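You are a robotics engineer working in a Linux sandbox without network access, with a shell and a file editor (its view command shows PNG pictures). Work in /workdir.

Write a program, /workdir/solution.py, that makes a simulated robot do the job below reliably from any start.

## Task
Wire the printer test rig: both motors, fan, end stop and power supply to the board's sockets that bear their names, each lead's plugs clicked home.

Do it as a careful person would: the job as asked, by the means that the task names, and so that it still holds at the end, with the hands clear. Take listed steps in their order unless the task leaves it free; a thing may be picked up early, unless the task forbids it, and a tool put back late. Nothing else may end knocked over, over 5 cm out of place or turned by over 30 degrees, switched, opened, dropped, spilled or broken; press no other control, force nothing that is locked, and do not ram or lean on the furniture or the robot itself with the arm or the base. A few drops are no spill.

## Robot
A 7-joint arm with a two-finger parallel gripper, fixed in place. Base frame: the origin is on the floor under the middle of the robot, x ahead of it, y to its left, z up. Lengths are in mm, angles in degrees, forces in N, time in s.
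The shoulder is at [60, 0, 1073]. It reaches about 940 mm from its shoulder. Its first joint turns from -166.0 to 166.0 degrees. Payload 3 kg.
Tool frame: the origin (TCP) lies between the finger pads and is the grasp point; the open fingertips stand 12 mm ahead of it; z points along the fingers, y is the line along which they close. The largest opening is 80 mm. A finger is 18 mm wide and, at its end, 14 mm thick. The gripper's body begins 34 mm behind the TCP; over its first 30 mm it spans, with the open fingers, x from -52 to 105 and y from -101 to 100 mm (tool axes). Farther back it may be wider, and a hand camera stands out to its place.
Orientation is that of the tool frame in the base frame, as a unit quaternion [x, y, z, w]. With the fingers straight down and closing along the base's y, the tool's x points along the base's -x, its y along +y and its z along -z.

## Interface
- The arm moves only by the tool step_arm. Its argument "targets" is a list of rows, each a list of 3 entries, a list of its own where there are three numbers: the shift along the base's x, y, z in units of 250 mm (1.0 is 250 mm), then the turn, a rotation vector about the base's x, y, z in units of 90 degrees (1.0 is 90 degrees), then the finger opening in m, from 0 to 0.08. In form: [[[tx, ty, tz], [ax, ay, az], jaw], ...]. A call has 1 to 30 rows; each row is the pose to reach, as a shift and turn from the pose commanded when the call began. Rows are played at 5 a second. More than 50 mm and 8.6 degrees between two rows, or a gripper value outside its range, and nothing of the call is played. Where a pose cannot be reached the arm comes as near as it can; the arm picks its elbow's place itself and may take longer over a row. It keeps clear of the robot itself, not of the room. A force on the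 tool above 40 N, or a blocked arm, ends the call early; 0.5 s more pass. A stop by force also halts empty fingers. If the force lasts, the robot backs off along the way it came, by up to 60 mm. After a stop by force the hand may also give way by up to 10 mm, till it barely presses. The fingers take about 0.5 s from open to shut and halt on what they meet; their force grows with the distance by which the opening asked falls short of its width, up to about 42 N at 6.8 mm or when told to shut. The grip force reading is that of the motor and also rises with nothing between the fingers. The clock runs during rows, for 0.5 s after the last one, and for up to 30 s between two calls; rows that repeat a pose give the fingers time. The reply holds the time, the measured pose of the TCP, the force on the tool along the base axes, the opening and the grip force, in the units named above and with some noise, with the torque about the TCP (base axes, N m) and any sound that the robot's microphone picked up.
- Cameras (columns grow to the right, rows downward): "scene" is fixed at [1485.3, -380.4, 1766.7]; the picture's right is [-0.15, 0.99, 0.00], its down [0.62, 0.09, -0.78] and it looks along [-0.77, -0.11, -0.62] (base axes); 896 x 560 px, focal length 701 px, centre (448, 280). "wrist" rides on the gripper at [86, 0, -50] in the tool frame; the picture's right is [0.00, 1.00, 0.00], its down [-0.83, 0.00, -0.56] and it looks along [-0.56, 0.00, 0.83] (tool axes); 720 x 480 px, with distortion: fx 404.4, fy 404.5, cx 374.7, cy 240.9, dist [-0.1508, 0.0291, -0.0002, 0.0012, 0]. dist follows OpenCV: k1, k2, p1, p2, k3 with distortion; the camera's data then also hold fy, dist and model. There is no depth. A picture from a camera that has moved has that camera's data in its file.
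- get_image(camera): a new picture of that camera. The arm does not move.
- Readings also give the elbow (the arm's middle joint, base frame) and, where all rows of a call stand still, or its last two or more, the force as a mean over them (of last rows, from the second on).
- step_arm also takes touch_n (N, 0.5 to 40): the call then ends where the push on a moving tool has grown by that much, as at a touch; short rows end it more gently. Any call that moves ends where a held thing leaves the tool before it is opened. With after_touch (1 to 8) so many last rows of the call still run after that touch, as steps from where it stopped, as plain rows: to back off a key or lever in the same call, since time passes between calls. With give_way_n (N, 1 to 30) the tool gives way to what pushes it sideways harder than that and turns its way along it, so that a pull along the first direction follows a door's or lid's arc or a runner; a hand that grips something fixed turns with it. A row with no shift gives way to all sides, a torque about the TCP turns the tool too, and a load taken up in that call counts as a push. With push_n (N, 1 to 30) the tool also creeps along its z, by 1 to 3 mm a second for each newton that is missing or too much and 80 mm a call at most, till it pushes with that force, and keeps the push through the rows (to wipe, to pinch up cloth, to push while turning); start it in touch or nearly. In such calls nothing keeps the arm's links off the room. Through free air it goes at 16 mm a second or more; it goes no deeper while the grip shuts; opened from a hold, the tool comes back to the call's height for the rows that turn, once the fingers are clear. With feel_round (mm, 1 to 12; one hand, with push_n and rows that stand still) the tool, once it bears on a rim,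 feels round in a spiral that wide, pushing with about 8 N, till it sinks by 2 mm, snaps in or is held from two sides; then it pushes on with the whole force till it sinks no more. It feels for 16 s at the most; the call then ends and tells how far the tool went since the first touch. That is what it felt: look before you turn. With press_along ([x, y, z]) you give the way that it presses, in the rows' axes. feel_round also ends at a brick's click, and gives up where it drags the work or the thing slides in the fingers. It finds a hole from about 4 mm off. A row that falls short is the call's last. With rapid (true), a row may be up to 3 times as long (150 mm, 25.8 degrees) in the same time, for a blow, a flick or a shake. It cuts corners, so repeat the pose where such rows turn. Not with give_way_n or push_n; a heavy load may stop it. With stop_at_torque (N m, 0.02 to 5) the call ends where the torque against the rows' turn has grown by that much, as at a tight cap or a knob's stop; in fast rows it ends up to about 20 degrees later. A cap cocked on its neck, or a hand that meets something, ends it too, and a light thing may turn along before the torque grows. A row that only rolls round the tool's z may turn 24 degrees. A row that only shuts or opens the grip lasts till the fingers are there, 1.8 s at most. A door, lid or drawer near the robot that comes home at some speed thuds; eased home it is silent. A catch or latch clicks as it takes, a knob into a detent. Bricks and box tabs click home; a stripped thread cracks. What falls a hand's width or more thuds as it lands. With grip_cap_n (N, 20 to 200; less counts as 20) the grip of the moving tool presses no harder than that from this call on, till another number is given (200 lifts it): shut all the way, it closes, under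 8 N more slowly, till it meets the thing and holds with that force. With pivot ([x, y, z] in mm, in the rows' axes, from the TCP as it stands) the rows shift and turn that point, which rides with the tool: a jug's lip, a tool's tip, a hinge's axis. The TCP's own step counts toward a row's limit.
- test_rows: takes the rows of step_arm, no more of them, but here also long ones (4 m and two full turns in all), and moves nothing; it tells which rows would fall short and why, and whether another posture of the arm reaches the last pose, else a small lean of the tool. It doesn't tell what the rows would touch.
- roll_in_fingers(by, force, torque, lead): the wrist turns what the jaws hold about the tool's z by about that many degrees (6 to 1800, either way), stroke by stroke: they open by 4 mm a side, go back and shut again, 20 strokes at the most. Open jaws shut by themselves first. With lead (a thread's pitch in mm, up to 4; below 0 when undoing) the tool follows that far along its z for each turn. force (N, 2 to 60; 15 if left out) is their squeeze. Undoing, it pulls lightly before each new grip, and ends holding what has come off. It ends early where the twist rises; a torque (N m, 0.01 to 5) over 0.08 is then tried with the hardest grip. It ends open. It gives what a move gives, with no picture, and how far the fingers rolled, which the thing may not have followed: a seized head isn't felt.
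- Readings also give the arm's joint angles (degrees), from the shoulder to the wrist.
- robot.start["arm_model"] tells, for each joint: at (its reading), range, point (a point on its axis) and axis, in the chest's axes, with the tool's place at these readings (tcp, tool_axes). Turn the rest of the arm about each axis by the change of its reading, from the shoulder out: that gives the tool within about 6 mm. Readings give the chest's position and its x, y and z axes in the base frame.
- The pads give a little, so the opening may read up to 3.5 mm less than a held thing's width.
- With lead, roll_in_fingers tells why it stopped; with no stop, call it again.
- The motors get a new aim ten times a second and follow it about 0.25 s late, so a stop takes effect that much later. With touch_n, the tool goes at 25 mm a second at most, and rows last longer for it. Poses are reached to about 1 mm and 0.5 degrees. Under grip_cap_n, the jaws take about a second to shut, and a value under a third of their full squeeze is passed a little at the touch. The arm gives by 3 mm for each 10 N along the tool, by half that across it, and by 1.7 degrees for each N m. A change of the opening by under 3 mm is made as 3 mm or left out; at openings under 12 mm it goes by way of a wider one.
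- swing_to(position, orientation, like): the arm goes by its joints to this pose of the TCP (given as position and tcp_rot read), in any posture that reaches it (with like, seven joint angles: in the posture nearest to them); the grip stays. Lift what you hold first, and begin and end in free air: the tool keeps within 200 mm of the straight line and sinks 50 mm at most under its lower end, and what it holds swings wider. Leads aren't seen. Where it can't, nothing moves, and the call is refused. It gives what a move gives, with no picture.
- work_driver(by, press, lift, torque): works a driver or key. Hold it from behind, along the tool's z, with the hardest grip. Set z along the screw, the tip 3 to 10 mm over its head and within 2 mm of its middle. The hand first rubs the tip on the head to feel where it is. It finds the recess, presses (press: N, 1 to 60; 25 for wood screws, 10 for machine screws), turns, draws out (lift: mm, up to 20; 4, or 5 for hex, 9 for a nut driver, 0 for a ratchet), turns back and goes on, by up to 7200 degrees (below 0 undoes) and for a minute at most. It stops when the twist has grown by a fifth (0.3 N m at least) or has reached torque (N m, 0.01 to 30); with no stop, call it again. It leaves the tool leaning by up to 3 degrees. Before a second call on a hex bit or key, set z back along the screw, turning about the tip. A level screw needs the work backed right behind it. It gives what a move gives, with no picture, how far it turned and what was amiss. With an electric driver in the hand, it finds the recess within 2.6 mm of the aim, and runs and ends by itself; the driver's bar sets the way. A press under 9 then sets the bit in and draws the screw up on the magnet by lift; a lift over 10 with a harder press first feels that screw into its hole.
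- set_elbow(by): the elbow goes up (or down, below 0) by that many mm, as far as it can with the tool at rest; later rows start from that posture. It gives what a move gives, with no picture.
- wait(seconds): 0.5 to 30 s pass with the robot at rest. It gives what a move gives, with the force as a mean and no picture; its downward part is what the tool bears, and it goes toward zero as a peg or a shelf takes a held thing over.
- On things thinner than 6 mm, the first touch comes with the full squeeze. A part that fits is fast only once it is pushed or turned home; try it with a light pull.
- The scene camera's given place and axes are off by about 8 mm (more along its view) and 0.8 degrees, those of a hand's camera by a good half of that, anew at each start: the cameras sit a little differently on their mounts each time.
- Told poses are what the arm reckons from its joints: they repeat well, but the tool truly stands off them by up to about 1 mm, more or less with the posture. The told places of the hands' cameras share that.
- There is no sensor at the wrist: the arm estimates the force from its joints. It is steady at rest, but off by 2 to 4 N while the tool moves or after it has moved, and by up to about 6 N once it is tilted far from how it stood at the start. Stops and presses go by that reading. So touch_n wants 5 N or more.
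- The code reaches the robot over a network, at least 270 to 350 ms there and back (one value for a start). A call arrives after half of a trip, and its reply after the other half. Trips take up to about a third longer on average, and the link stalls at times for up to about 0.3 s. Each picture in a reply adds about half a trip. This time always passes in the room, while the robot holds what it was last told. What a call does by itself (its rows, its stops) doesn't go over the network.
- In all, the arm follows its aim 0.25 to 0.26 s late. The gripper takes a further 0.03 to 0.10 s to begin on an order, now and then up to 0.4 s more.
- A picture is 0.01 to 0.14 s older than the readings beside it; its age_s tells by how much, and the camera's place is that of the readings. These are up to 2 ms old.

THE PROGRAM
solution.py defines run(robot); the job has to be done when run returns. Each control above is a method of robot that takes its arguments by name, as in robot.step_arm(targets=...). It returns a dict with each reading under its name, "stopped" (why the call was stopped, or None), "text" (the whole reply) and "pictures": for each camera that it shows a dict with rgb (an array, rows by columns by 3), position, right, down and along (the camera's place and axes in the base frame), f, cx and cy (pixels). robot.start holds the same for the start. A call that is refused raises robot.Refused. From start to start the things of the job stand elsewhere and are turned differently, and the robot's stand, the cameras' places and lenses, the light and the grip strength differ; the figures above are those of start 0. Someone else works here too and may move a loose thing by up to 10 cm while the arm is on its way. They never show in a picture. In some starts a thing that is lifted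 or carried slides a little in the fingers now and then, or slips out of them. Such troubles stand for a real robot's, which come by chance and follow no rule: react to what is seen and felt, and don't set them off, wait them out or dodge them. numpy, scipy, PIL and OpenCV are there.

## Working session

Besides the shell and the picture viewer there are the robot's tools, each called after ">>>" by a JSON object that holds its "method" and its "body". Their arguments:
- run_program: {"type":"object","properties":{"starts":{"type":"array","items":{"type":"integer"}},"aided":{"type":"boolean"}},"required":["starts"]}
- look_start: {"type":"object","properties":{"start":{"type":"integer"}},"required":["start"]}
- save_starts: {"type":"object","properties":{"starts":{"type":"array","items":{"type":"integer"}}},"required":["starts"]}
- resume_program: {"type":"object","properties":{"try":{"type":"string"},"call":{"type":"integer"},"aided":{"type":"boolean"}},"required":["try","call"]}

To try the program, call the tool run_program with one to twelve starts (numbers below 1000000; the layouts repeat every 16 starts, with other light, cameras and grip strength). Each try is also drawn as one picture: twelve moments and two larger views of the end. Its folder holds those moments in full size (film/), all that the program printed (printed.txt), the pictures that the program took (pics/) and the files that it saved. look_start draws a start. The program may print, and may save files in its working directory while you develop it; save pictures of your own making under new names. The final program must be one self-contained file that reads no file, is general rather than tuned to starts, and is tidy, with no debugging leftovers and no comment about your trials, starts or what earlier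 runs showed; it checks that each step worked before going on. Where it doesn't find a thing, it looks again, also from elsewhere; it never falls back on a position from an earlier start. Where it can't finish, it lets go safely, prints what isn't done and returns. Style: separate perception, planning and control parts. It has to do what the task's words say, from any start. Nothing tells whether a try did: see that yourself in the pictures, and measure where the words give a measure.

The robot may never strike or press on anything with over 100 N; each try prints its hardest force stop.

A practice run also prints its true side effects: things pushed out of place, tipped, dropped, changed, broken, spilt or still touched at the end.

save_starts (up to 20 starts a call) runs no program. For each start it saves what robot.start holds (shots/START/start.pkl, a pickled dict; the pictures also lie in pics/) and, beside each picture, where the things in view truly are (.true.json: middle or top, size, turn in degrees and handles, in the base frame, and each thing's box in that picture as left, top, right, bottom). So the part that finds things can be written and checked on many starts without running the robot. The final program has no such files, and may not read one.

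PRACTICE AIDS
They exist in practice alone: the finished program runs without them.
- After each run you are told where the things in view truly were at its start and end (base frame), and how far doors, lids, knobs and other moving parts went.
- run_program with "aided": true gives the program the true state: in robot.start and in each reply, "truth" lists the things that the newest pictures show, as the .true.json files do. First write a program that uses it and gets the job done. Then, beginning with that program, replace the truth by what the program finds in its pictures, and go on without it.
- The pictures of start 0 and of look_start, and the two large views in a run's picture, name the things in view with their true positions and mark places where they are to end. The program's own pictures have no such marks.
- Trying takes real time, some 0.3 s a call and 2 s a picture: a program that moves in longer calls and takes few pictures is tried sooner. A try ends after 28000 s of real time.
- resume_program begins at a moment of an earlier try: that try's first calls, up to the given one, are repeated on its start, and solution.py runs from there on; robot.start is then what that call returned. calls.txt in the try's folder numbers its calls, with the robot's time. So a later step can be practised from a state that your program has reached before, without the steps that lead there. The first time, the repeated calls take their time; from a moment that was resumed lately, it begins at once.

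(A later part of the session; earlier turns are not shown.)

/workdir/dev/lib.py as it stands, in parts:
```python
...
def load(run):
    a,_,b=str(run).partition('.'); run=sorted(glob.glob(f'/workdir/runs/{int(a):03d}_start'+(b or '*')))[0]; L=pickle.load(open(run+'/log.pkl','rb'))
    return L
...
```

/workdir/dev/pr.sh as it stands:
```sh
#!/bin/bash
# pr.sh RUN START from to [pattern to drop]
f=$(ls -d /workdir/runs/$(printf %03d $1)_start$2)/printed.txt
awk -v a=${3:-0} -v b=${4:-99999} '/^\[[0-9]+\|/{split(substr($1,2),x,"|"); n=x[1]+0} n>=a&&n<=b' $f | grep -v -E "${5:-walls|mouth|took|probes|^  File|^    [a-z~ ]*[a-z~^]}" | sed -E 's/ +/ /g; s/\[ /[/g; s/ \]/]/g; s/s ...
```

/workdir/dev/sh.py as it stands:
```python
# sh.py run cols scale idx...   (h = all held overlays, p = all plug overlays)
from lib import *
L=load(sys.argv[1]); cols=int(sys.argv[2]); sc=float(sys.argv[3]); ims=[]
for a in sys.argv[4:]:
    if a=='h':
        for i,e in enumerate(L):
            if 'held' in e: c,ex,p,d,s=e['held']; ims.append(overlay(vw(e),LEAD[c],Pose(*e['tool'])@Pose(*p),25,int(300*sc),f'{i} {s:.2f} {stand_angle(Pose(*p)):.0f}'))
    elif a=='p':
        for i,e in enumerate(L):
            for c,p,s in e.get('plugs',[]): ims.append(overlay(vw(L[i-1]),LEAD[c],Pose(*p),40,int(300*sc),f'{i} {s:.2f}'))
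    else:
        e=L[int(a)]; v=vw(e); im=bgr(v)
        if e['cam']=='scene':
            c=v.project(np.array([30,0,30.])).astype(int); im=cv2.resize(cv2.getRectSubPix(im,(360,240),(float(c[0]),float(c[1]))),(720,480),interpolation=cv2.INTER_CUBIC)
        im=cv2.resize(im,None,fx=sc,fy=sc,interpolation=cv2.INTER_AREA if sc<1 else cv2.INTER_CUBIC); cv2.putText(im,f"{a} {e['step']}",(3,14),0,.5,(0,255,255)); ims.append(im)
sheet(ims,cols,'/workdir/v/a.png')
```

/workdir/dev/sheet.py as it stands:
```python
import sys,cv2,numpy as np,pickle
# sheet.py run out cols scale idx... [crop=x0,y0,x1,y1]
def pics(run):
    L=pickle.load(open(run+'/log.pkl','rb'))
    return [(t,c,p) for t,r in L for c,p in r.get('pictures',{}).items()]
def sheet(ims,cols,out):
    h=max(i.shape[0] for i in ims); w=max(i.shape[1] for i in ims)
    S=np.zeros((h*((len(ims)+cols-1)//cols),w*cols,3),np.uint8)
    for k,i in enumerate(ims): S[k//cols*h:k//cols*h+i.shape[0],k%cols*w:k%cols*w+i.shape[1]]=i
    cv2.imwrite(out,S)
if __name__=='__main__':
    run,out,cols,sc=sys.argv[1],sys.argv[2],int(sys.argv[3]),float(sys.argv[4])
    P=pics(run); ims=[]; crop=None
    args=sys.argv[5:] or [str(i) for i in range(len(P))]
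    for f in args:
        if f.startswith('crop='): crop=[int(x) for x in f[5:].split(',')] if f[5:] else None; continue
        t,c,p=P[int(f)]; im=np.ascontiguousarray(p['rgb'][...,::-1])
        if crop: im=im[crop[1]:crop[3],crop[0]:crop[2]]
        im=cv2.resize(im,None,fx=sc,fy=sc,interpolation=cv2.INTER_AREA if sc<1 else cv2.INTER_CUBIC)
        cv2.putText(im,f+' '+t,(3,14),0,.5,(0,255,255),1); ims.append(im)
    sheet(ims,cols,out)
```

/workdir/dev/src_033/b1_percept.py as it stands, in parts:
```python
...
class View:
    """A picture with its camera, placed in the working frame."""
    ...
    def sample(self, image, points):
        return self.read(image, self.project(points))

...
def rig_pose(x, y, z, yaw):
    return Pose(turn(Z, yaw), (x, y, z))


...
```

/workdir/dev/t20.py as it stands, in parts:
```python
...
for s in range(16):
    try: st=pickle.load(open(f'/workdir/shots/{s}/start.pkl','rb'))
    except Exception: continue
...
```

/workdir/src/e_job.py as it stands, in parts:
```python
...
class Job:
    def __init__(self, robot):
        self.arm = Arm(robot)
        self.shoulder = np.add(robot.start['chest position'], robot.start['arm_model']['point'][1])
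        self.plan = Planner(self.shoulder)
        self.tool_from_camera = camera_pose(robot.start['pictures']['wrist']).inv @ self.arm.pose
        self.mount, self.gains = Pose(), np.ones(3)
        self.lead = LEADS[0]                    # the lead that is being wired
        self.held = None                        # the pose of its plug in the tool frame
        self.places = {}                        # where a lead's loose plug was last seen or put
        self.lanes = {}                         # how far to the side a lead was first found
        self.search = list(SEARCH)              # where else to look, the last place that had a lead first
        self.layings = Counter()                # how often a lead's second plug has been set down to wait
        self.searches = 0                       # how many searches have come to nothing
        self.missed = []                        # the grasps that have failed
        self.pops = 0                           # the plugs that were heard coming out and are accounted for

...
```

>>> {"method": "run_program", "body": {"starts": [0,1,2,4,9,10], "aided": true}}

```text
start 0: the program ran to its end; ended at 407 s after 203 calls; force stops 0; side effects: rig red lead a is still touched; picture: runs/034_start0/film.png
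truly, at the start (base frame, mm): green motor lead middle [735.0, -179.0, 884.0]; green plug middle [744.0, -102.0, 885.0], turned -169.0 degrees; green plug middle [697.0, -113.0, 885.0], turned -169.0 degrees; red fan lead middle [728.0, -249.0, 883.0]; red plug middle [679.0, -190.0, 886.0], turned -121.0 degrees; red plug middle [655.0, -231.0, 885.0], turned -124.0 degrees; yellow power lead middle [422.0, -678.0, 883.0]; yellow plug middle [401.0, -604.0, 885.0], turned -146.0 degrees; yellow plug middle [361.0, -631.0, 885.0], turned -146.0 degrees; white switch lead middle [316.0, -638.0, 883.0]; white plug middle [259.0, -582.0, 885.0], turned -106.0 degrees; white plug middle [246.0, -628.0, 885.0], turned -106.0 degrees; blue motor lead middle [208.0, -751.0, 883.0]; blue plug middle [192.0, -676.0, 885.0], turned -150.0 degrees; blue plug middle [151.0, -700.0, 885.0], turned -150.0 degrees; frame corner screw middle [560.0, -600.0, 902.0], turned to 0.0 degrees (shut 0.0, open 1440.0)
truly, at the end (base frame, mm): green motor lead middle [548.0, -422.0, 943.0]; green plug middle [534.0, -453.0, 950.0], turned -135.0 degrees; green plug middle [525.0, -344.0, 915.0], turned -135.0 degrees; red fan lead middle [686.0, -158.0, 884.0]; red plug middle [648.0, -217.0, 885.0], turned 135.0 degrees; red plug middle [669.0, -224.0, 887.0], turned 179.0 degrees; yellow power lead middle [422.0, -678.0, 883.0]; yellow plug middle [401.0, -604.0, 885.0], turned -146.0 degrees; yellow plug middle [361.0, -631.0, 885.0], turned -146.0 degrees; white switch lead middle [316.0, -638.0, 883.0]; white plug middle [259.0, -582.0, 885.0], turned -106.0 degrees; white plug middle [246.0, -628.0, 885.0], turned -106.0 degrees; blue motor lead middle [208.0, -751.0, 883.0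]; blue plug middle [192.0, -676.0, 885.0], turned -150.0 degrees; blue plug middle [151.0, -700.0, 885.0], turned -150.0 degrees; wire brush middle [834.0, -354.0, 900.0], turned -132.0 degrees
truly, parts that move: frame corner screw turns from 0 (shut) to 1440 (open) degrees: 0 at the start, 0 to 0 on the way, 0 at the end
......................................................................................................................................................................................................................................................................................................................................................................................................................................................................................................................................................................................................................................................................................................................................................................................................................................................................................................................................................................................................................................................................................................................................................................................................................................................................................................................................................................................................................................................................................................................................................................................................................................................................................................................................................................................................................................................................................................................................................................................................................................................................................................................................................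.............................................................................................................................................................................................................................................................................................................................................................................................................................................

start 1: the program ran to its end; ended at 858 s after 464 calls; force stops 0; side effects: none; picture: runs/034_start1/film.png
truly, at the start (base frame, mm): green motor lead middle [880.0, 287.0, 883.0]; green plug middle [817.0, 331.0, 885.0], turned -108.0 degrees; green plug middle [803.0, 286.0, 885.0], turned -108.0 degrees; red fan lead middle [808.0, 249.0, 883.0]; red plug middle [737.0, 283.0, 885.0], turned -93.0 degrees; red plug middle [734.0, 235.0, 885.0], turned -93.0 degrees; yellow power lead middle [745.0, -272.0, 883.0]; yellow plug middle [690.0, -255.0, 885.0], turned -116.0 degrees; yellow plug middle [669.0, -298.0, 885.0], turned -116.0 degrees; white switch lead middle [845.0, -304.0, 883.0]; white plug middle [769.0, -289.0, 885.0], turned -84.0 degrees; white plug middle [775.0, -337.0, 885.0], turned -84.0 degrees; blue motor lead middle [745.0, -406.0, 883.0]; blue plug middle [669.0, -415.0, 885.0], turned -65.0 degrees; blue plug middle [689.0, -459.0, 885.0], turned -65.0 degrees
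truly, at the end (base frame, mm): green motor lead middle [782.0, -6.0, 946.0]; green plug middle [796.0, -43.0, 950.0], turned -89.0 degrees; green plug middle [713.0, 27.0, 915.0], turned -91.0 degrees; red fan lead middle [767.0, -45.0, 947.0]; red plug middle [776.0, -109.0, 914.0], turned -89.0 degrees; red plug middle [713.0, -5.0, 915.0], turned -91.0 degrees; yellow power lead middle [757.0, 92.0, 943.0]; yellow plug middle [714.0, 61.0, 915.0], turned -90.0 degrees; yellow plug middle [732.0, 127.0, 940.0], turned -90.0 degrees; white switch lead middle [732.0, -91.0, 979.0]; white plug middle [714.0, -38.0, 915.0], turned -90.0 degrees; white plug middle [714.0, -133.0, 914.0], turned 90.0 degrees; blue motor lead middle [766.0, -32.0, 967.0]; blue plug middle [714.0, -71.0, 915.0], turned -90.0 degrees; blue plug middle [795.0, 36.0, 950.0], turned -91.0 degrees; glass wash jar middle [940.0, 20.0, 925.0], turned -90.0 degrees
truly, parts that move: frame corner screw turns from 0 (shut) to 1440 (open) degrees: 0 at the start, 0 to 0 on the way, 0 at the end
...............................................................................................................................................................................................................................................................................................................................................................................................................................................................................................................................................................................................................................................................................................................................................................................................................................................................................................................................................................................................................................................................................................................................................................................................................................................................................................................................................................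....................................................................................................................................................................................................................................................................................................................................................................................................................................................................................................................................................................................................................................................................................................................................................................................................................................................................................................................................................................................................................................................................................................................................................................................................................................

start 2: the program ran to its end; ended at 882 s after 476 calls; force stops 0; side effects: none; picture: runs/034_start2/film.png
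truly, at the start (base frame, mm): green motor lead middle [703.0, 289.0, 883.0]; green plug middle [645.0, 339.0, 885.0], turned -113.0 degrees; green plug middle [626.0, 295.0, 885.0], turned -113.0 degrees; red fan lead middle [780.0, 237.0, 883.0]; red plug middle [714.0, 276.0, 886.0], turned -103.0 degrees; red plug middle [704.0, 228.0, 885.0], turned -102.0 degrees; yellow power lead middle [755.0, -280.0, 884.0]; yellow plug middle [686.0, -241.0, 885.0], turned -104.0 degrees; yellow plug middle [680.0, -293.0, 886.0], turned -101.0 degrees; white switch lead middle [718.0, -339.0, 883.0]; white plug middle [641.0, -335.0, 885.0], turned -76.0 degrees; white plug middle [653.0, -381.0, 885.0], turned -76.0 degrees; blue motor lead middle [729.0, -425.0, 883.0]; blue plug middle [652.0, -421.0, 885.0], turned -75.0 degrees; blue plug middle [665.0, -467.0, 885.0], turned -75.0 degrees
truly, at the end (base frame, mm): green motor lead middle [684.0, -18.0, 952.0]; green plug middle [696.0, -43.0, 950.0], turned -90.0 degrees; green plug middle [613.0, 27.0, 915.0], turned -90.0 degrees; red fan lead middle [665.0, -43.0, 945.0]; red plug middle [675.0, -109.0, 914.0], turned -89.0 degrees; red plug middle [613.0, -5.0, 915.0], turned -91.0 degrees; yellow power lead middle [655.0, 83.0, 941.0]; yellow plug middle [611.0, 61.0, 915.0], turned -90.0 degrees; yellow plug middle [632.0, 128.0, 940.0], turned 90.0 degrees; white switch lead middle [634.0, -75.0, 945.0]; white plug middle [612.0, -38.0, 915.0], turned -90.0 degrees; white plug middle [612.0, -134.0, 914.0], turned 90.0 degrees; blue motor lead middle [666.0, -29.0, 966.0]; blue plug middle [614.0, -71.0, 915.0], turned -89.0 degrees; blue plug middle [696.0, 37.0, 949.0], turned -90.0 degrees; glass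 wash jar middle [840.0, 20.0, 925.0], turned -90.0 degrees
truly, parts that move: frame corner screw turns from 0 (shut) to 1440 (open) degrees: 0 at the start, 0 to 0 on the way, 0 at the end
.............................................................................................................................................................................................................................................................................................................................................................................................................................................................................................................................................................................................................................................................................................................................................................................................................................................................................................................................................................................................................................................................................................................................................................................................................................................................................................................................................................................................................................................................................................................................................................................................................................................................................................................................................................................................................................................................................................................................................................................................................................................................................................................................................................................................................................................................................................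......................................................................................................................................................................................................................................................................................................

start 4: the program ran to its end; ended at 868 s after 471 calls; force stops 0; side effects: none; picture: runs/034_start4/film.png
truly, at the start (base frame, mm): green motor lead middle [614.0, 295.0, 883.0]; green plug middle [559.0, 349.0, 885.0], turned -117.0 degrees; green plug middle [538.0, 307.0, 885.0], turned -117.0 degrees; red fan lead middle [613.0, 216.0, 883.0]; red plug middle [547.0, 255.0, 885.0], turned -103.0 degrees; red plug middle [536.0, 208.0, 885.0], turned -103.0 degrees; yellow power lead middle [556.0, -276.0, 883.0]; yellow plug middle [481.0, -259.0, 885.0], turned -85.0 degrees; yellow plug middle [485.0, -306.0, 885.0], turned -85.0 degrees; white switch lead middle [629.0, -308.0, 883.0]; white plug middle [553.0, -319.0, 885.0], turned -64.0 degrees; white plug middle [573.0, -362.0, 885.0], turned -64.0 degrees; blue motor lead middle [630.0, -462.0, 883.0]; blue plug middle [570.0, -415.0, 885.0], turned -110.0 degrees; blue plug middle [553.0, -460.0, 885.0], turned -110.0 degrees; glass wash jar middle [740.0, 20.0, 925.0], turned -90.0 degrees
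truly, at the end (base frame, mm): green motor lead middle [585.0, -18.0, 951.0]; green plug middle [597.0, -43.0, 950.0], turned -90.0 degrees; green plug middle [513.0, 27.0, 915.0], turned -90.0 degrees; red fan lead middle [568.0, -44.0, 947.0]; red plug middle [577.0, -109.0, 915.0], turned -90.0 degrees; red plug middle [513.0, -4.0, 915.0], turned -91.0 degrees; yellow power lead middle [560.0, 81.0, 950.0]; yellow plug middle [514.0, 61.0, 915.0], turned -90.0 degrees; yellow plug middle [533.0, 128.0, 940.0], turned 90.0 degrees; white switch lead middle [549.0, -94.0, 967.0]; white plug middle [514.0, -38.0, 915.0], turned -90.0 degrees; white plug middle [513.0, -133.0, 914.0], turned -91.0 degrees; blue motor lead middle [568.0, -31.0, 965.0]; blue plug middle [513.0, -70.0, 915.0], turned -90.0 degrees; blue plug middle [596.0, 37.0, 951.0], turned -91.0 degrees; glass wash jar middle [740.0, 20.0, 925.0], turned -90.0 degrees
truly, parts that move: frame corner screw turns from 0 (shut) to 1440 (open) degrees: 0 at the start, 0 to 0 on the way, 0 at the end
..............................................................................................................................................................................................................................................................................................................................................................................................................................................................................................................................................................................................................................................................................................................................................................................................................................................................................................................................................................................................................................................................................................................................................................................................................................................................................................................................................................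.....................................................................................................................................................................................................................................................................................................................................................................................................................................................................................................................................................................................................................................................................................................................................................................................................................................................................................................................................................................................................................................................................................................................................................................................................................................

start 9: the program ran to its end; ended at 554 s after 271 calls; force stops 0; side effects: none; picture: runs/034_start9/film.png
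truly, at the start (base frame, mm): green motor lead middle [709.0, 219.0, 883.0]; green plug middle [633.0, 229.0, 885.0], turned -80.0 degrees; green plug middle [642.0, 182.0, 885.0], turned -80.0 degrees; red fan lead middle [626.0, 108.0, 883.0]; red plug middle [570.0, 160.0, 885.0], turned -115.0 degrees; red plug middle [550.0, 116.0, 885.0], turned -115.0 degrees; yellow power lead middle [603.0, -334.0, 883.0]; yellow plug middle [526.0, -332.0, 885.0], turned -74.0 degrees; yellow plug middle [539.0, -378.0, 885.0], turned -74.0 degrees; white switch lead middle [696.0, -405.0, 883.0]; white plug middle [620.0, -392.0, 885.0], turned -82.0 degrees; white plug middle [627.0, -440.0, 885.0], turned -82.0 degrees; blue motor lead middle [725.0, -535.0, 883.0]; blue plug middle [659.0, -497.0, 885.0], turned -102.0 degrees; blue plug middle [649.0, -544.0, 885.0], turned -102.0 degrees; frame corner screw middle [770.0, -228.0, 902.0], turned to 0.0 degrees (shut 0.0, open 1440.0)
truly, at the end (base frame, mm): green motor lead middle [632.0, -110.0, 945.0]; green plug middle [645.0, -143.0, 950.0], turned -90.0 degrees; green plug middle [563.0, -71.0, 915.0], turned -91.0 degrees; red fan lead middle [625.0, -70.0, 953.0]; red plug middle [631.0, -35.0, 900.0], turned 132.0 degrees; red plug middle [614.0, -76.0, 902.0], turned -145.0 degrees; yellow power lead middle [603.0, -334.0, 883.0]; yellow plug middle [526.0, -332.0, 885.0], turned -74.0 degrees; yellow plug middle [539.0, -378.0, 885.0], turned -74.0 degrees; white switch lead middle [696.0, -405.0, 883.0]; white plug middle [620.0, -392.0, 885.0], turned -82.0 degrees; white plug middle [627.0, -440.0, 885.0], turned -82.0 degrees; blue motor lead middle [725.0, -535.0, 883.0]; blue plug middle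 [659.0, -497.0, 885.0], turned -102.0 degrees; blue plug middle [649.0, -544.0, 885.0], turned -102.0 degrees; wire brush middle [790.0, 140.0, 900.0], turned -87.0 degrees
truly, parts that move: frame corner screw turns from 0 (shut) to 1440 (open) degrees: 0 at the start, 0 to 0 on the way, 0 at the end
...........................................................................................................................................................................................................................................................................................................................................................................................................................................................................................................................................................................................................................................................................................................................................................................................................................................................................................................................................................................................................................................................................................................................................................................................................................................................................................................................................................................................................................................................................................................................................................................................................................................................................................................................................................................................................................................................................................................................................................................................................................................................................................................................................................................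........................................................................................................................................................................................................................................................................................................................................................................................................................

start 10: the program ran to its end; ended at 933 s after 495 calls; force stops 1, the hardest at 40 N; side effects: none; picture: runs/034_start10/film.png
truly, at the start (base frame, mm): green motor lead middle [788.0, 383.0, 883.0]; green plug middle [728.0, 431.0, 885.0], turned -111.0 degrees; green plug middle [711.0, 386.0, 885.0], turned -111.0 degrees; red fan lead middle [684.0, 356.0, 883.0]; red plug middle [613.0, 390.0, 885.0], turned -91.0 degrees; red plug middle [612.0, 342.0, 885.0], turned -91.0 degrees; yellow power lead middle [838.0, -139.0, 883.0]; yellow plug middle [763.0, -118.0, 885.0], turned -86.0 degrees; yellow plug middle [767.0, -166.0, 885.0], turned -86.0 degrees; white switch lead middle [734.0, -274.0, 883.0]; white plug middle [683.0, -212.0, 885.0], turned -125.0 degrees; white plug middle [662.0, -255.0, 885.0], turned -124.0 degrees; blue motor lead middle [801.0, -321.0, 883.0]; blue plug middle [726.0, -330.0, 886.0], turned -65.0 degrees; blue plug middle [744.0, -375.0, 885.0], turned -62.0 degrees
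truly, at the end (base frame, mm): green motor lead middle [727.0, 69.0, 951.0]; green plug middle [747.0, 57.0, 950.0], turned -90.0 degrees; green plug middle [664.0, 128.0, 915.0], turned -90.0 degrees; red fan lead middle [721.0, 54.0, 950.0]; red plug middle [726.0, -9.0, 914.0], turned -89.0 degrees; red plug middle [664.0, 95.0, 915.0], turned -90.0 degrees; yellow power lead middle [711.0, 186.0, 941.0]; yellow plug middle [664.0, 161.0, 915.0], turned -90.0 degrees; yellow plug middle [683.0, 228.0, 940.0], turned 90.0 degrees; white switch lead middle [695.0, 3.0, 968.0]; white plug middle [664.0, 62.0, 915.0], turned -90.0 degrees; white plug middle [661.0, -33.0, 914.0], turned -90.0 degrees; blue motor lead middle [720.0, 69.0, 966.0]; blue plug middle [663.0, 29.0, 915.0], turned -89.0 degrees; blue plug middle [747.0, 136.0, 950.0], turned -90.0 degrees; glass wash jar middle [890.0, 120.0, 925.0], turned -90.0 degrees
truly, parts that move: frame corner screw turns from 0 (shut) to 1440 (open) degrees: 0 at the start, 0 to 0 on the way, 0 at the end; spares case latch slides from 0 (shut) to 26 (open) mm: 0 at the start, 0 to 0 on the way, 0 at the end
...........................................................................................................................................................................................................................................................................................................................................................................................................................................................................................................................................................................................................................................................................................................................................................................................................................................................................................................................................................................................................................................................................................................................................................................................................................................................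........................................................................................................................................................................................................................................................................................................................................................................................................................................................................................................................................................................................................................................................................................................................................................................................................................................................................................................................................................................................................................................................................................................................................................................................................................................................................................................................................
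```

```bash
cd /workdir; for s in 0 9; do echo "=== $s"; dev/pr.sh 34 $s 0 9999 'walls|mouth|took|probes|push|^\.\.\.|^  File|^    [a-z~ ]*[a-z~^]}' | head -95; done
```

```text
=== 0
[0|0] find_rig green 
 rig [500.5 -365. 879.6] -45.03 mount [-0.3 1. 3.8] [-0.14, -0.46, 0.11] [1.0, 1.0099999904632568, 0.9900000095367432]
[10|16] pick green board Y MOTOR
 #7 plug [-39.9 317.7 5.7] dir 147 dip -2 roll 4 sc 0.95 err [-1. 0.9 -0.1] 2
 #7 plug [-13.9 358.2 5.3] dir 145 dip 0 roll 3 sc 0.94 err [-0.4 0.3 -0.4] 1
 grasp [-33.5 -0. 0.] [-37.4 316.1 13.] open 29 w 16.0 cost 2.0 others 226
 grasp [-34.6 -0. 0.] [-11.4 356.5 13.] open 29 w 16.0 cost 1.6 others 358
 #9 held [2.3 6.5] 91 sc 0.61 w 15 exp [2.7 7.4] 89 true [0.1 6.2] [90, 90]
[23|38] stand_up green board Y MOTOR
 wall ([83.0, -28.0, 60.0], 42, 4.9, 19)
 #10 hanging [-10.9 13.5 -0.]
 swing 2/4/8 2/7/13 2/11/17 2/14/22 4/15/23 8/13/22 12/11/19 19/5/10
 #11 held [-5.2 9.6] 28 sc 0.82@28 0.30@91 w 15 exp [-3.3 7.5] 15 true [-4.8 8.9] [28, 28]
[38|68] stand_up green board Y MOTOR
 wall ([83.0, -28.0, 60.0], 24, 5.8, 4)
 swing 1/5/9 3/5/9 4/5/10
 #12 held [-6.9 9.7] 20 sc 0.68@20 0.65@20 w 15 exp [-6.6 9.4] 15 true [-6.3 9.] [24, 18]
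 #13 hanging [37.6 -7.9 0.]
[48|92] insert green board Y MOTOR
 #14 held [-6.7 9.8] 19 sc 0.64 w 15 exp [-6.9 9.7] 20 true [-8.4 10.1] [22, 18]
[63|118] pick green Y MOTOR
 #17 plug [80.2 141.9 46.5] dir 107 dip -1 roll 10 sc 0.94 err [-0.8 0.6 -1.2] 2
 grasp [-73.2 -0. 0.] [81.1 139. 54.] open 31 w 16.0 cost 2.4 others 51
 #19 held [3.1 6.8] 90 sc 0.60 w 15 exp [2.9 7.7] 89 true [1. 6.7] [90, 90]
[76|138] stand_up green Y MOTOR
 wall ([83.0, -28.0, 60.0], 42, 5.3, 18)
 swing 2/4/6 2/8/12 2/11/16 3/13/20 5/14/21 8/13/19 15/6/11 17/6/9 18/6/9
 #20 held [-3.5 9.5] 31 sc 0.68@31 0.30@90 w 15 exp [-2.4 8.2] 19 true [-4.5 9.1] [31, 19]
[91|165] insert green Y MOTOR
 #21 held [-3.2 9.6] 32 sc 0.69 w 15 exp [-3.5 9.5] 31 true [-5.5 9.9] [31, 31]
[107|199] pick red board FAN
 #24 plug [-0.8 203.4 6.5] dir -92 dip -1 roll 0 sc 0.96 err [-1.7 2.1 0.8] 178
 #24 plug [19.6 216.3 7.3] dir -43 dip -14 roll 2 sc 0.91 err [-2.2 1.4 -0.4] 156
 grasp [57.6 -0. 0.] [-0.6 206.4 13.2] open 38 w 16.0 cost 7.9 others 639
 grasp [137.2 -10. 0.] [16.5 219.2 14.4] open 29 w 16.0 cost 10.6 others 813
fan lead: the fingers did not close squarely on the plug
[122|229] pick red board FAN
 #28 plug [-2.2 204.8 5.7] dir -97 dip -3 roll 2 sc 0.93 err [-1.7 2.1 -0.1] 176
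 #28 plug [19.5 216.4 7.] dir -45 dip -13 roll 2 sc 0.80 err [-2.4 1.5 -0.7] 157
 grasp [83. -0. 0.] [-1.8 207.8 13.] open 29 w 16.0 cost 10.1 others 681
 grasp [135.4 -10. 0.] [16.4 219.5 14.4] open 29 w 16.0 cost 10.4 others 826
 [132] [-0.9 208.5 23.4] F [-0.4 1.3 2.4] w 28.8 0.0 STOP4 the force on the tool cha
fan lead: something is in the way of the fingers
[136|256] pick red board FAN
 #32 plug [-1.9 205.4 6.1] dir -95 dip -3 roll 2 sc 0.93 err [-1.5 1.2 -0.7] 176
 #32 plug [18.7 216.9 7.] dir -44 dip -11 roll 3 sc 0.77 err [-2.5 1.2 -0.7] 160
 grasp [104.6 -10. -0.] [-2. 209.8 14.3] open 35 w 16.0 cost 12.7 others 680
 grasp [135.5 -10. 0.] [15.6 219.9 14.4] open 29 w 16.0 cost 10.2 others 825
 [146] [14.2 220.7 24.7] F [-1.3 0.8 4.] w 28.8 0.3 STOP4 the force on the tool cha
fan lead: something is in the way of the fingers
[150|286] pick red board FAN
 #36 plug [-3.5 205. 5.9] dir -96 dip -3 roll 1 sc 0.93 err [-1.6 2.2 0.2] 175
 #36 plug [18.6 216.9 7.] dir -44 dip -12 roll 1 sc 0.81 err [-2.5 1.3 -0.6] 158
 grasp [103.6 -10. 0.] [-3.5 209.4 14.3] open 35 w 16.0 cost 12.7 others 687
 grasp [115.8 -10. 0.] [15.9 220.2 14.4] open 35 w 16.0 cost 13.0 others 836
[156|296] draw_apart red 
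 [158] [0.5 233.9 23.5] F [-1.1 1.4 2.4] w 11.8 0.0 STOP5 the force on the tool cha
fan lead: its plugs lay too close to something
[164|322] pick red board FAN
 #39 plug [-0.3 208.3 6.] dir -95 dip -2 roll 0 sc 0.91 err [-1.3 1.3 -0.8] 177
 #39 plug [18.6 217.2 7.] dir -49 dip -11 roll 2 sc 0.78 err [-2.5 1.5 -0.7] 161
 grasp [84.9 -10. -0.] [0.1 212.8 14.3] open 28 w 16.0 cost 9.9 others 652
 grasp [130.8 -10. 0.] [15.8 220.5 14.4] open 29 w 16.0 cost 10.1 others 735
 [174] [-0. 214.9 25.] F [-2.6 1.6 2.] w 27.9 0.1 STOP5 the force on the tool cha
fan lead: something is in the way of the fingers
[178|352] pick red board FAN
 #43 plug [-0.8 209. 5.9] dir -94 dip -3 roll 1 sc 0.91 err [-1.1 1.3 -0.8] 175
 #43 plug [18. 218.1 6.8] dir -50 dip -14 roll 2 sc 0.78 err [-2.4 1.7 -0.8] 157
 grasp [85.9 8. 0.] [-0.7 210.8 14.1] open 28 w 16.0 cost 12.0 others 655
 grasp [130.1 -10. 0.] [15.2 221.4 14.3] open 29 w 16.0 cost 10.6 others 755
 [188] [-0.1 210.1 23.7] F [-3. 0.7 3.] w 27.9 0.0 STOP4 the force on the tool cha
fan lead: something is in the way of the fingers
[192|380] pick red board FAN
 #47 plug [-1.9 210.8 6.] dir -94 dip -3 roll 2 sc 0.91 err [-0.8 1.7 -0.7] 176
 #47 plug [17. 220.3 7.1] dir -47 dip -12 roll 3 sc 0.78 err [-2.7 1.9 -0.5] 159
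 grasp [66.5 -10. 0.] [-1.2 215.2 14.3] open 35 w 16.0 cost 12.6 others 663
 grasp [133.5 -10. 0.] [14. 223.5 14.4] open 29 w 16.0 cost 10.2 others 774
 [202] [13.2 223. 24.7] F [-1.8 1.1 3.8] w 28.8 0.6 STOP5 the force on the tool cha
fan lead: something is in the way of the fingers
Traceback (most recent call last):
<run_path>.Setback: something is in the way of the fingers

During handling of the above exception, another exception occurred:

Traceback (most recent call last):
<run_path>.Enough
cpu 67 
=== 9
[0|0] find_rig green 
 rig [563.6 -106.7 881.1] -0.24 mount [-2.4 2.1 -6.6] [-0.29, 0.2, 0.94] [0.9800000190734863, 1.0, 1.0199999809265137]
[10|14] pick green board Y MOTOR
 #7 plug [69.7 334.6 6.] dir -170 dip 2 roll 2 sc 0.92 err [1.1 -1.5 1.8] 2
 #7 plug [78.1 287.4 5.9] dir -169 dip 2 roll 1 sc 0.92 err [0.4 -1.8 1.7] 2
 grasp [10.2 -0. 0.] [72.6 335.1 13.] open 29 w 16.0 cost 1.5 others 52
 grasp [10.7 -0. 0.] [81.1 287.9 13.] open 28 w 16.0 cost 1.5 others 36
 #9 held [3.3 6.9] 94 sc 0.80 w 15 exp [3.6 7.3] 89 true [2.8 8.4] [92, 88]
[23|38] stand_up green board Y MOTOR
 wall ([63.0, -94.0, 24.0], 42, 6.0, 21)
 #10 hanging [0.2 16.2 0.]
 swing 0/6/10 0/8/14 0/10/17 0/12/22 1/14/23 3/14/25 5/15/27
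 #11 held [1.3 8.3] 81 sc 0.78@81 0.74@81 w 15 exp [2.1 7.6] 74 true [-0.2 10.] [80, 4]
[37|65] stand_up green board Y MOTOR
 wall ([83.0, -28.0, 60.0], 36, 4.7, 18)
 swing 0/6/10 0/9/14 0/11/19 0/14/21 4/12/20 9/9/14 14/5/9 17/5/8 18/4/9
 #12 held [-7. 9.9] 13 sc 0.74@13 0.30@81 w 15 exp [-4.9 9.] 11 true [-7.8 10.7] [21, 13]
 #13 hanging [35.1 -4.4 0.]
[53|99] insert green board Y MOTOR
 #14 held [-7.5 10.3] 17 sc 0.60 w 15 exp [-7. 9.9] 13 true [-6.1 11.2] [14, 12]
[67|123] pick green Y MOTOR
 #17 plug [82.5 139. 46.4] dir 106 dip 0 roll 5 sc 0.92 err [0.5 -2.6 0.2] 3
 grasp [-73.9 -0. 0.] [83.3 136.1 54.] open 30 w 16.0 cost 1.7 others 63
 #19 held [4.1 7.2] 88 sc 0.65 w 15 exp [2.1 7.5] 89 true [6.1 7.9] [88, 92]
[80|143] stand_up green Y MOTOR
 wall ([83.0, -28.0, 60.0], 42, 5.4, 18)
 swing 0/7/12 0/10/16 1/12/20 3/12/21 7/11/19 12/7/13 15/6/9 18/5/9
 #20 held [-3.8 9.6] 19 sc 0.73@19 0.52@42 w 15 exp [-1.8 9.2] 19 true [-5. 10.7] [33, 17]
[94|169] insert green Y MOTOR
 #21 held [-3.8 9.3] 20 sc 0.74 w 15 exp [-3.8 9.6] 19 true [-4. 10.7] [19, 17]
[109|201] pick red board FAN
 #24 plug [-13.1 220.8 4.8] dir 156 dip 0 roll 0 sc 0.93 err [0.9 -1.7 0.6] 1
 #24 plug [6.8 264.5 4.7] dir 155 dip 1 roll 3 sc 0.93 err [1.1 -2. 0.5] 1
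 grasp [-24.3 -0. 0.] [-10.4 219.5 13.] open 28 w 16.0 cost 1.5 others 100
 grasp [-24.6 -0. 0.] [9.6 263.2 13.] open 29 w 16.0 cost 1.6 others 207
 #26 held [4. 8.] 92 sc 0.88 w 15 exp [3. 8.9] 89 true [4.8 8.8] [91, 89]
[122|220] stand_up red board FAN
 wall ([56.0, 164.0, 41.0], 42, 6.0, 21)
 swing 0/6/13 0/9/17 2/10/22 4/11/21 8/9/17 12/7/14 16/5/8 19/4/10 21/4/7
 #27 held [-4.4 10.1] 7 sc 0.71@7 0.30@92 w 15 exp [-3.5 10.1] 11 true [-5.8 10.5] [26, 8]
 #28 hanging [-1.6 33. 0.]
[138|255] insert red board FAN
 #29 held [-3.8 9.6] 8 sc 0.70 w 15 exp [-4.4 10.1] 7 true [-4.3 10.6] [8, 6]
[152|279] pick red FAN
 #32 plug [87. 106.3 47.2] dir 101 dip 5 roll 16 sc 0.94 err [-0.1 -2.3 -0.1] 2
 grasp [-78.8 -0. 0.] [87.6 103.4 54.2] open 33 w 16.0 cost 3.3 others 105
 #34 held [5.6 6.8] 84 sc 0.83 w 15 exp [2.7 7.5] 83 true [6.7 6.8] [83, 97]
[165|302] stand_up red FAN
 wall ([63.0, -94.0, 24.0], 42, 6.0, 17)
 swing 0/7/12 1/9/16 3/9/17 6/8/14 9/7/12 12/5/7 15/5/6 17/5/8
 #35 held [-2.4 10.] 21 sc 0.86@21 0.64@30 w 15 exp [-0. 9.1] 19 true [-3.3 10.] [28, 22]
[179|328] insert red FAN
 #36 held [-1.8 9.6] 23 sc 0.74 w 15 exp [-2.4 10.] 21 true [-2.7 9.9] [23, 21]
 [185] [56.8 -102.1 50.9] F [4.4 0.8 -0.5] w 4.0 38.6 STOP5 the held thing left the t
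fan lead: STOP5 the held thing left the t
[189|351] pick red FAN
 [190] [-40.2 -103.3 329.] F [3.4 1.3 -0.2] w 18.6 0.1 pop
 posture [-92. -21. 58. 108. 17. 83. -38.] -> [-26. -10. 1. 109. 0. 81. -24.]
 [194] [27.4 107. 212.6] F [2.4 0.4 -0.9] w 80.0 0.1 thud
 #39 none; truth [array([66.9, 72.7, 20.5]), array([50.5, 31.6, 21.5])]
 #42 plug [67.8 71. 21.9] dir -129 dip 37 roll 6 sc 0.84 err [0.9 -1.8 1.3] 102
 #42 plug [49.8 29.6 22.] dir 176 dip -43 roll 64 sc 0.75 err [-0.7 -2. 0.5] 95
 grasp None
 grasp None
fan lead: no plug can be gripped where it lies
[207|402] check red 
[207|402] shed red 
 state board FAN empty
fan lead: it has come out of board FAN
[224|435] pick red FAN
 #48 plug [68.8 69.9 20.6] dir -138 dip 38 roll 0 sc 0.92 err [1.9 -1.9 1.1] 105
 grasp None
[230|441] draw_apart red 
fan lead: its plugs lay too close to something
[234|461] pick red FAN
 #51 plug [69.2 69.7 20.2] dir -139 dip 34 roll 3 sc 0.91 err [2.3 -2. 0.7] 109
 grasp None
[240|466] draw_apart red 
fan lead: its plugs lay too close to something
[244|485] pick red FAN
 #54 plug [69.1 69.8 20.4] dir -139 dip 34 roll 3 sc 0.91 err [2.2 -2. 0.9] 109
 grasp None
[250|491] draw_apart red 
fan lead: its plugs lay too close to something
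[254|509] pick red FAN
 #57 plug [68.7 69.9 20.9] dir -138 dip 38 roll 0 sc 0.92 err [1.8 -1.9 1.4] 105
 grasp None
[260|515] draw_apart red 
fan lead: its plugs lay too close to something
[264|534] pick red FAN
 #60 plug [69.7 69.8 19.4] dir -139 dip 34 roll 3 sc 0.90 err [2.9 -2. -0.1] 109
 grasp None
[270|540] draw_apart red 
fan lead: its plugs lay too close to something
Traceback (most recent call last):
```

```bash
cd /workdir && sed -n '/^17[5-9] \|^18[0-9] \|^19[0-4] /p' runs/034_start9/calls.log | cut -c1-260; cd dev; python3 sh.py 34.9 2 0.7 36 37 38 41; cp ../v/a.png ../v/b.png; python3 sh.py 34.0 2 0.7 6 10 13 23
```

```text
175 stand_up red FAN 323.8 2  [ 64.  -94.   42.4] [90.3 31.9 -0. ] F [ 2.3  7.3 -4.3] 15.4 26.6 [ -74.   42.   55.  104.   -4.   63. -111.] | 
176 stand_up red FAN 325.1 2  [ 63.9 -96.5  43.4] [90.1 28.1 -0. ] F [ 2.1  6.  -2.9] 15.4 26.3 [ -73.   40.   54.  105.   -6.   61. -110.] | 
177 stand_up red FAN 326.3 2  [ 64.  -97.6  43.8] [90.3 25.6  0.2] F [ 2.6  7.9 -2.2] 15.4 26.6 [ -72.   38.   53.  106.   -8.   60. -109.] | 
178 stand_up red FAN 327.7 3  [ 64.2 -91.8  64.5] [90.  25.2  0.1] F [ 2.3 -1.4 -0.7] 15.4 26.6 [ -74.   37.   56.  106.   -7.   62. -107.] | 
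180 insert red FAN 331.3 3  [ 64.2 -92.  126.5] [89.9 25.   0.1] F [ 1.5 -0.9 -0.8] 15.4 26.1 [ -76.   32.   59.  104.   -4.   68. -107.] | 
181 insert red FAN 337.8 28  [  58.6 -101.9   63.3] [ 0.2 21.6  0.1] F [ 3.  -1.4 -0.6] 15.4 26.3 [-79.  23.  56. 129. -26.  20.  -5.] | 
183 insert red FAN 341.7 9  [  57.8 -102.2   47.8] [ 0.3 23.  -0.1] F [-1.4  0.3  5.7] 15.4 26.0 [-76.  24.  52. 130. -29.  16.  -3.] | 
184 insert red FAN 343.9 7  [  60.3 -102.1   48.7] [ 0.4 23.2 -0.1] F [2.9 1.9 7.7] 15.4 25.9 [-76.  25.  52. 130. -30.  16.  -2.] | 
185 insert red FAN 345.5 8  [  56.8 -102.1   50.9] [ 0.2 23.  -0. ] F [ 4.4  0.8 -0.5] 4.0 38.6 [-78.  24.  54. 130. -30.  16.  -3.] | stopped in row 5: the held thing left the tool; the commanded pose is now the measured one
186 None 346.6 1  [  56.8 -102.3   50.8] [ 0.3 23.  -0.1] F [ 4.5  0.7 -0.5] 3.6 38.6 [-78.  24.  54. 130. -30.  16.  -3.] | 
187 None 348.0 2  [  56.7 -102.3   50.8] [ 0.3 23.  -0.1] F [ 4.4  0.7 -0.5] 18.6 0.1 [-78.  24.  54. 130. -30.  16.  -3.] | 
188 None 349.4 3  [  46.5 -102.    73.5] [ 0.3 23.  -0.1] F [ 4.3 -0.1 -2. ] 18.6 0.2 [-85.  21.  61. 132. -25.  18.  -6.] | 
189 None 350.9 3  [  46.8 -102.2  163.6] [ 0.3 22.8 -0.1] F [ 2.7  0.1 -1.9] 18.6 0.5 [-110.   15.   89.  129.  -13.   30.  -14.] | 
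190 pick red FAN 354.1 8  [ -40.2 -103.3  329. ] [ 0.  -0.1 -0. ] F [ 3.4  1.3 -0.2] 18.6 0.1 [-92. -21.  58. 108.  17.  83. -38.] | heard: pop
191 pick red FAN 357.8 ('swing_to', array([-24.,   0.,   0., 110.,   0.,  81., -24.]))  [ -40.8 -103.4  329.4] [-0.2  0.1  0. ] F [4.4 0.7 1.2] 18.6 0.1 [-26. -10.   1. 109.   0.  81. -24.] | 
192 pick red FAN 359.6 5  [ 28.3  32.  212.3] [ 0.2 -0.3 -0.3] F [ 2.   0.1 -1.1] 80.0 0.0 [-18.  -3.  10. 118.   0.  65.  -8.] | 
194 pick red FAN 361.4 2  [ 27.4 107.  212.6] [ 0.2 -0.2 -0.3] F [ 2.4  0.4 -0.9] 80.0 0.1 [-14.  -4.  14. 119.   1.  64.  -0.] | heard: thud
```

View /workdir/v/b.png

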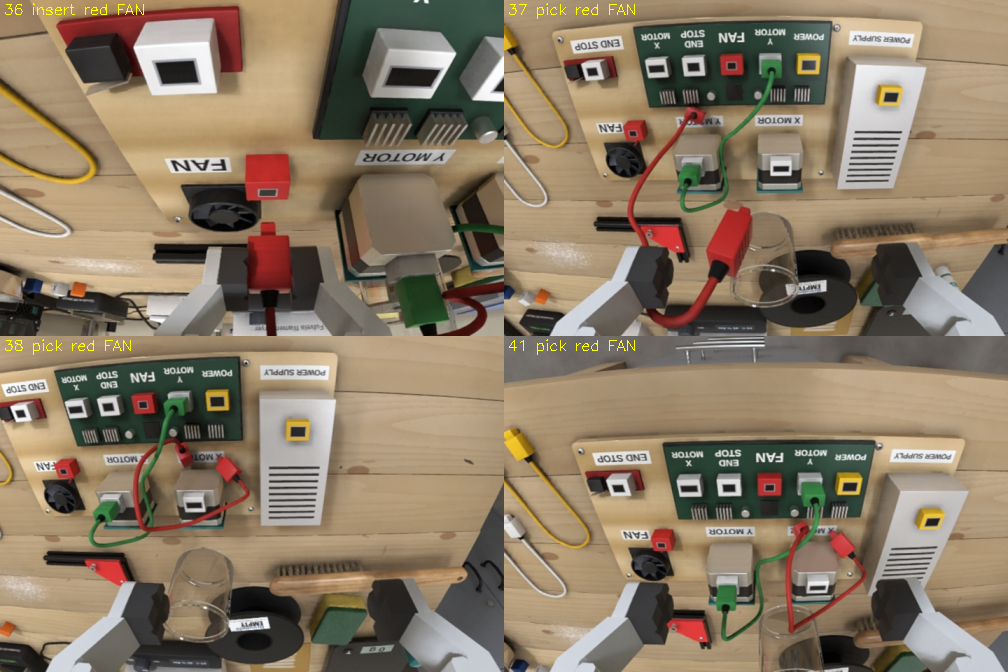

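View /workdir/v/a.png

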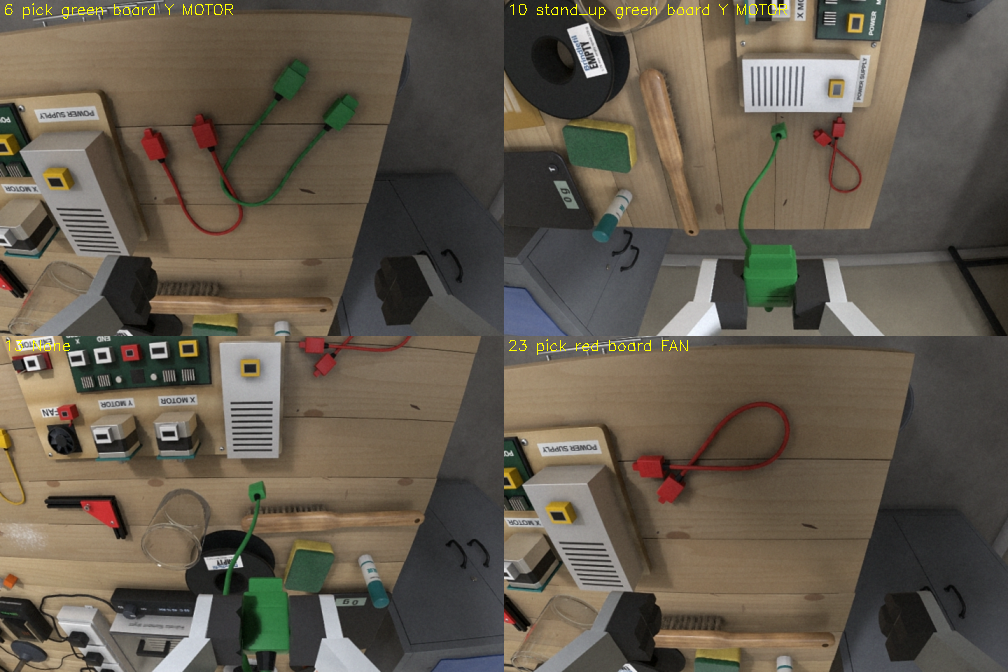

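```bash
cd /workdir && ls shots | tr '\n' ' '; cat > dev/t30.py <<'E'
from lib import *
O={0:(494,-361,-44),1:(712,6,0),2:(609,-13,0),3:(669,-106,0),4:(514,-4,0),5:(518,-110,0),6:(619,-105,0),7:(619,-68,0),8:(561,-112,0),9:(561,-109,0),10:(654,97,0),11:(614,44,0),12:(561,96,0),13:(613,42,0),14:(710,93,0),15:(621,-3,0)}
ims=[]
for s,(x,y,a) in O.items():
    st=pickle.load(open(f'/workdir/shots/{s}/start.pkl','rb')); v=View(st['pictures']['scene'],rig_pose(x,y,880,a))
    X_,Y_=np.meshgrid(np.arange(-100,230,1.5),np.arange(-520,450,1.5),indexing='ij')
    im=v.sample(v.rgb,np.stack([X_,Y_,X_*0+2],-1)); im=np.ascontiguousarray(np.uint8(im)[...,::-1]); cv2.putText(im,str(s),(3,14),0,.5,(0,255,255)); ims.append(im)
sheet(ims,3,'/workdir/v/a.png')
E
cd dev && python3 t30.py
```

```text
0 1 10 11 12 13 14 15 2 3 4 5 6 7 8 9 
```

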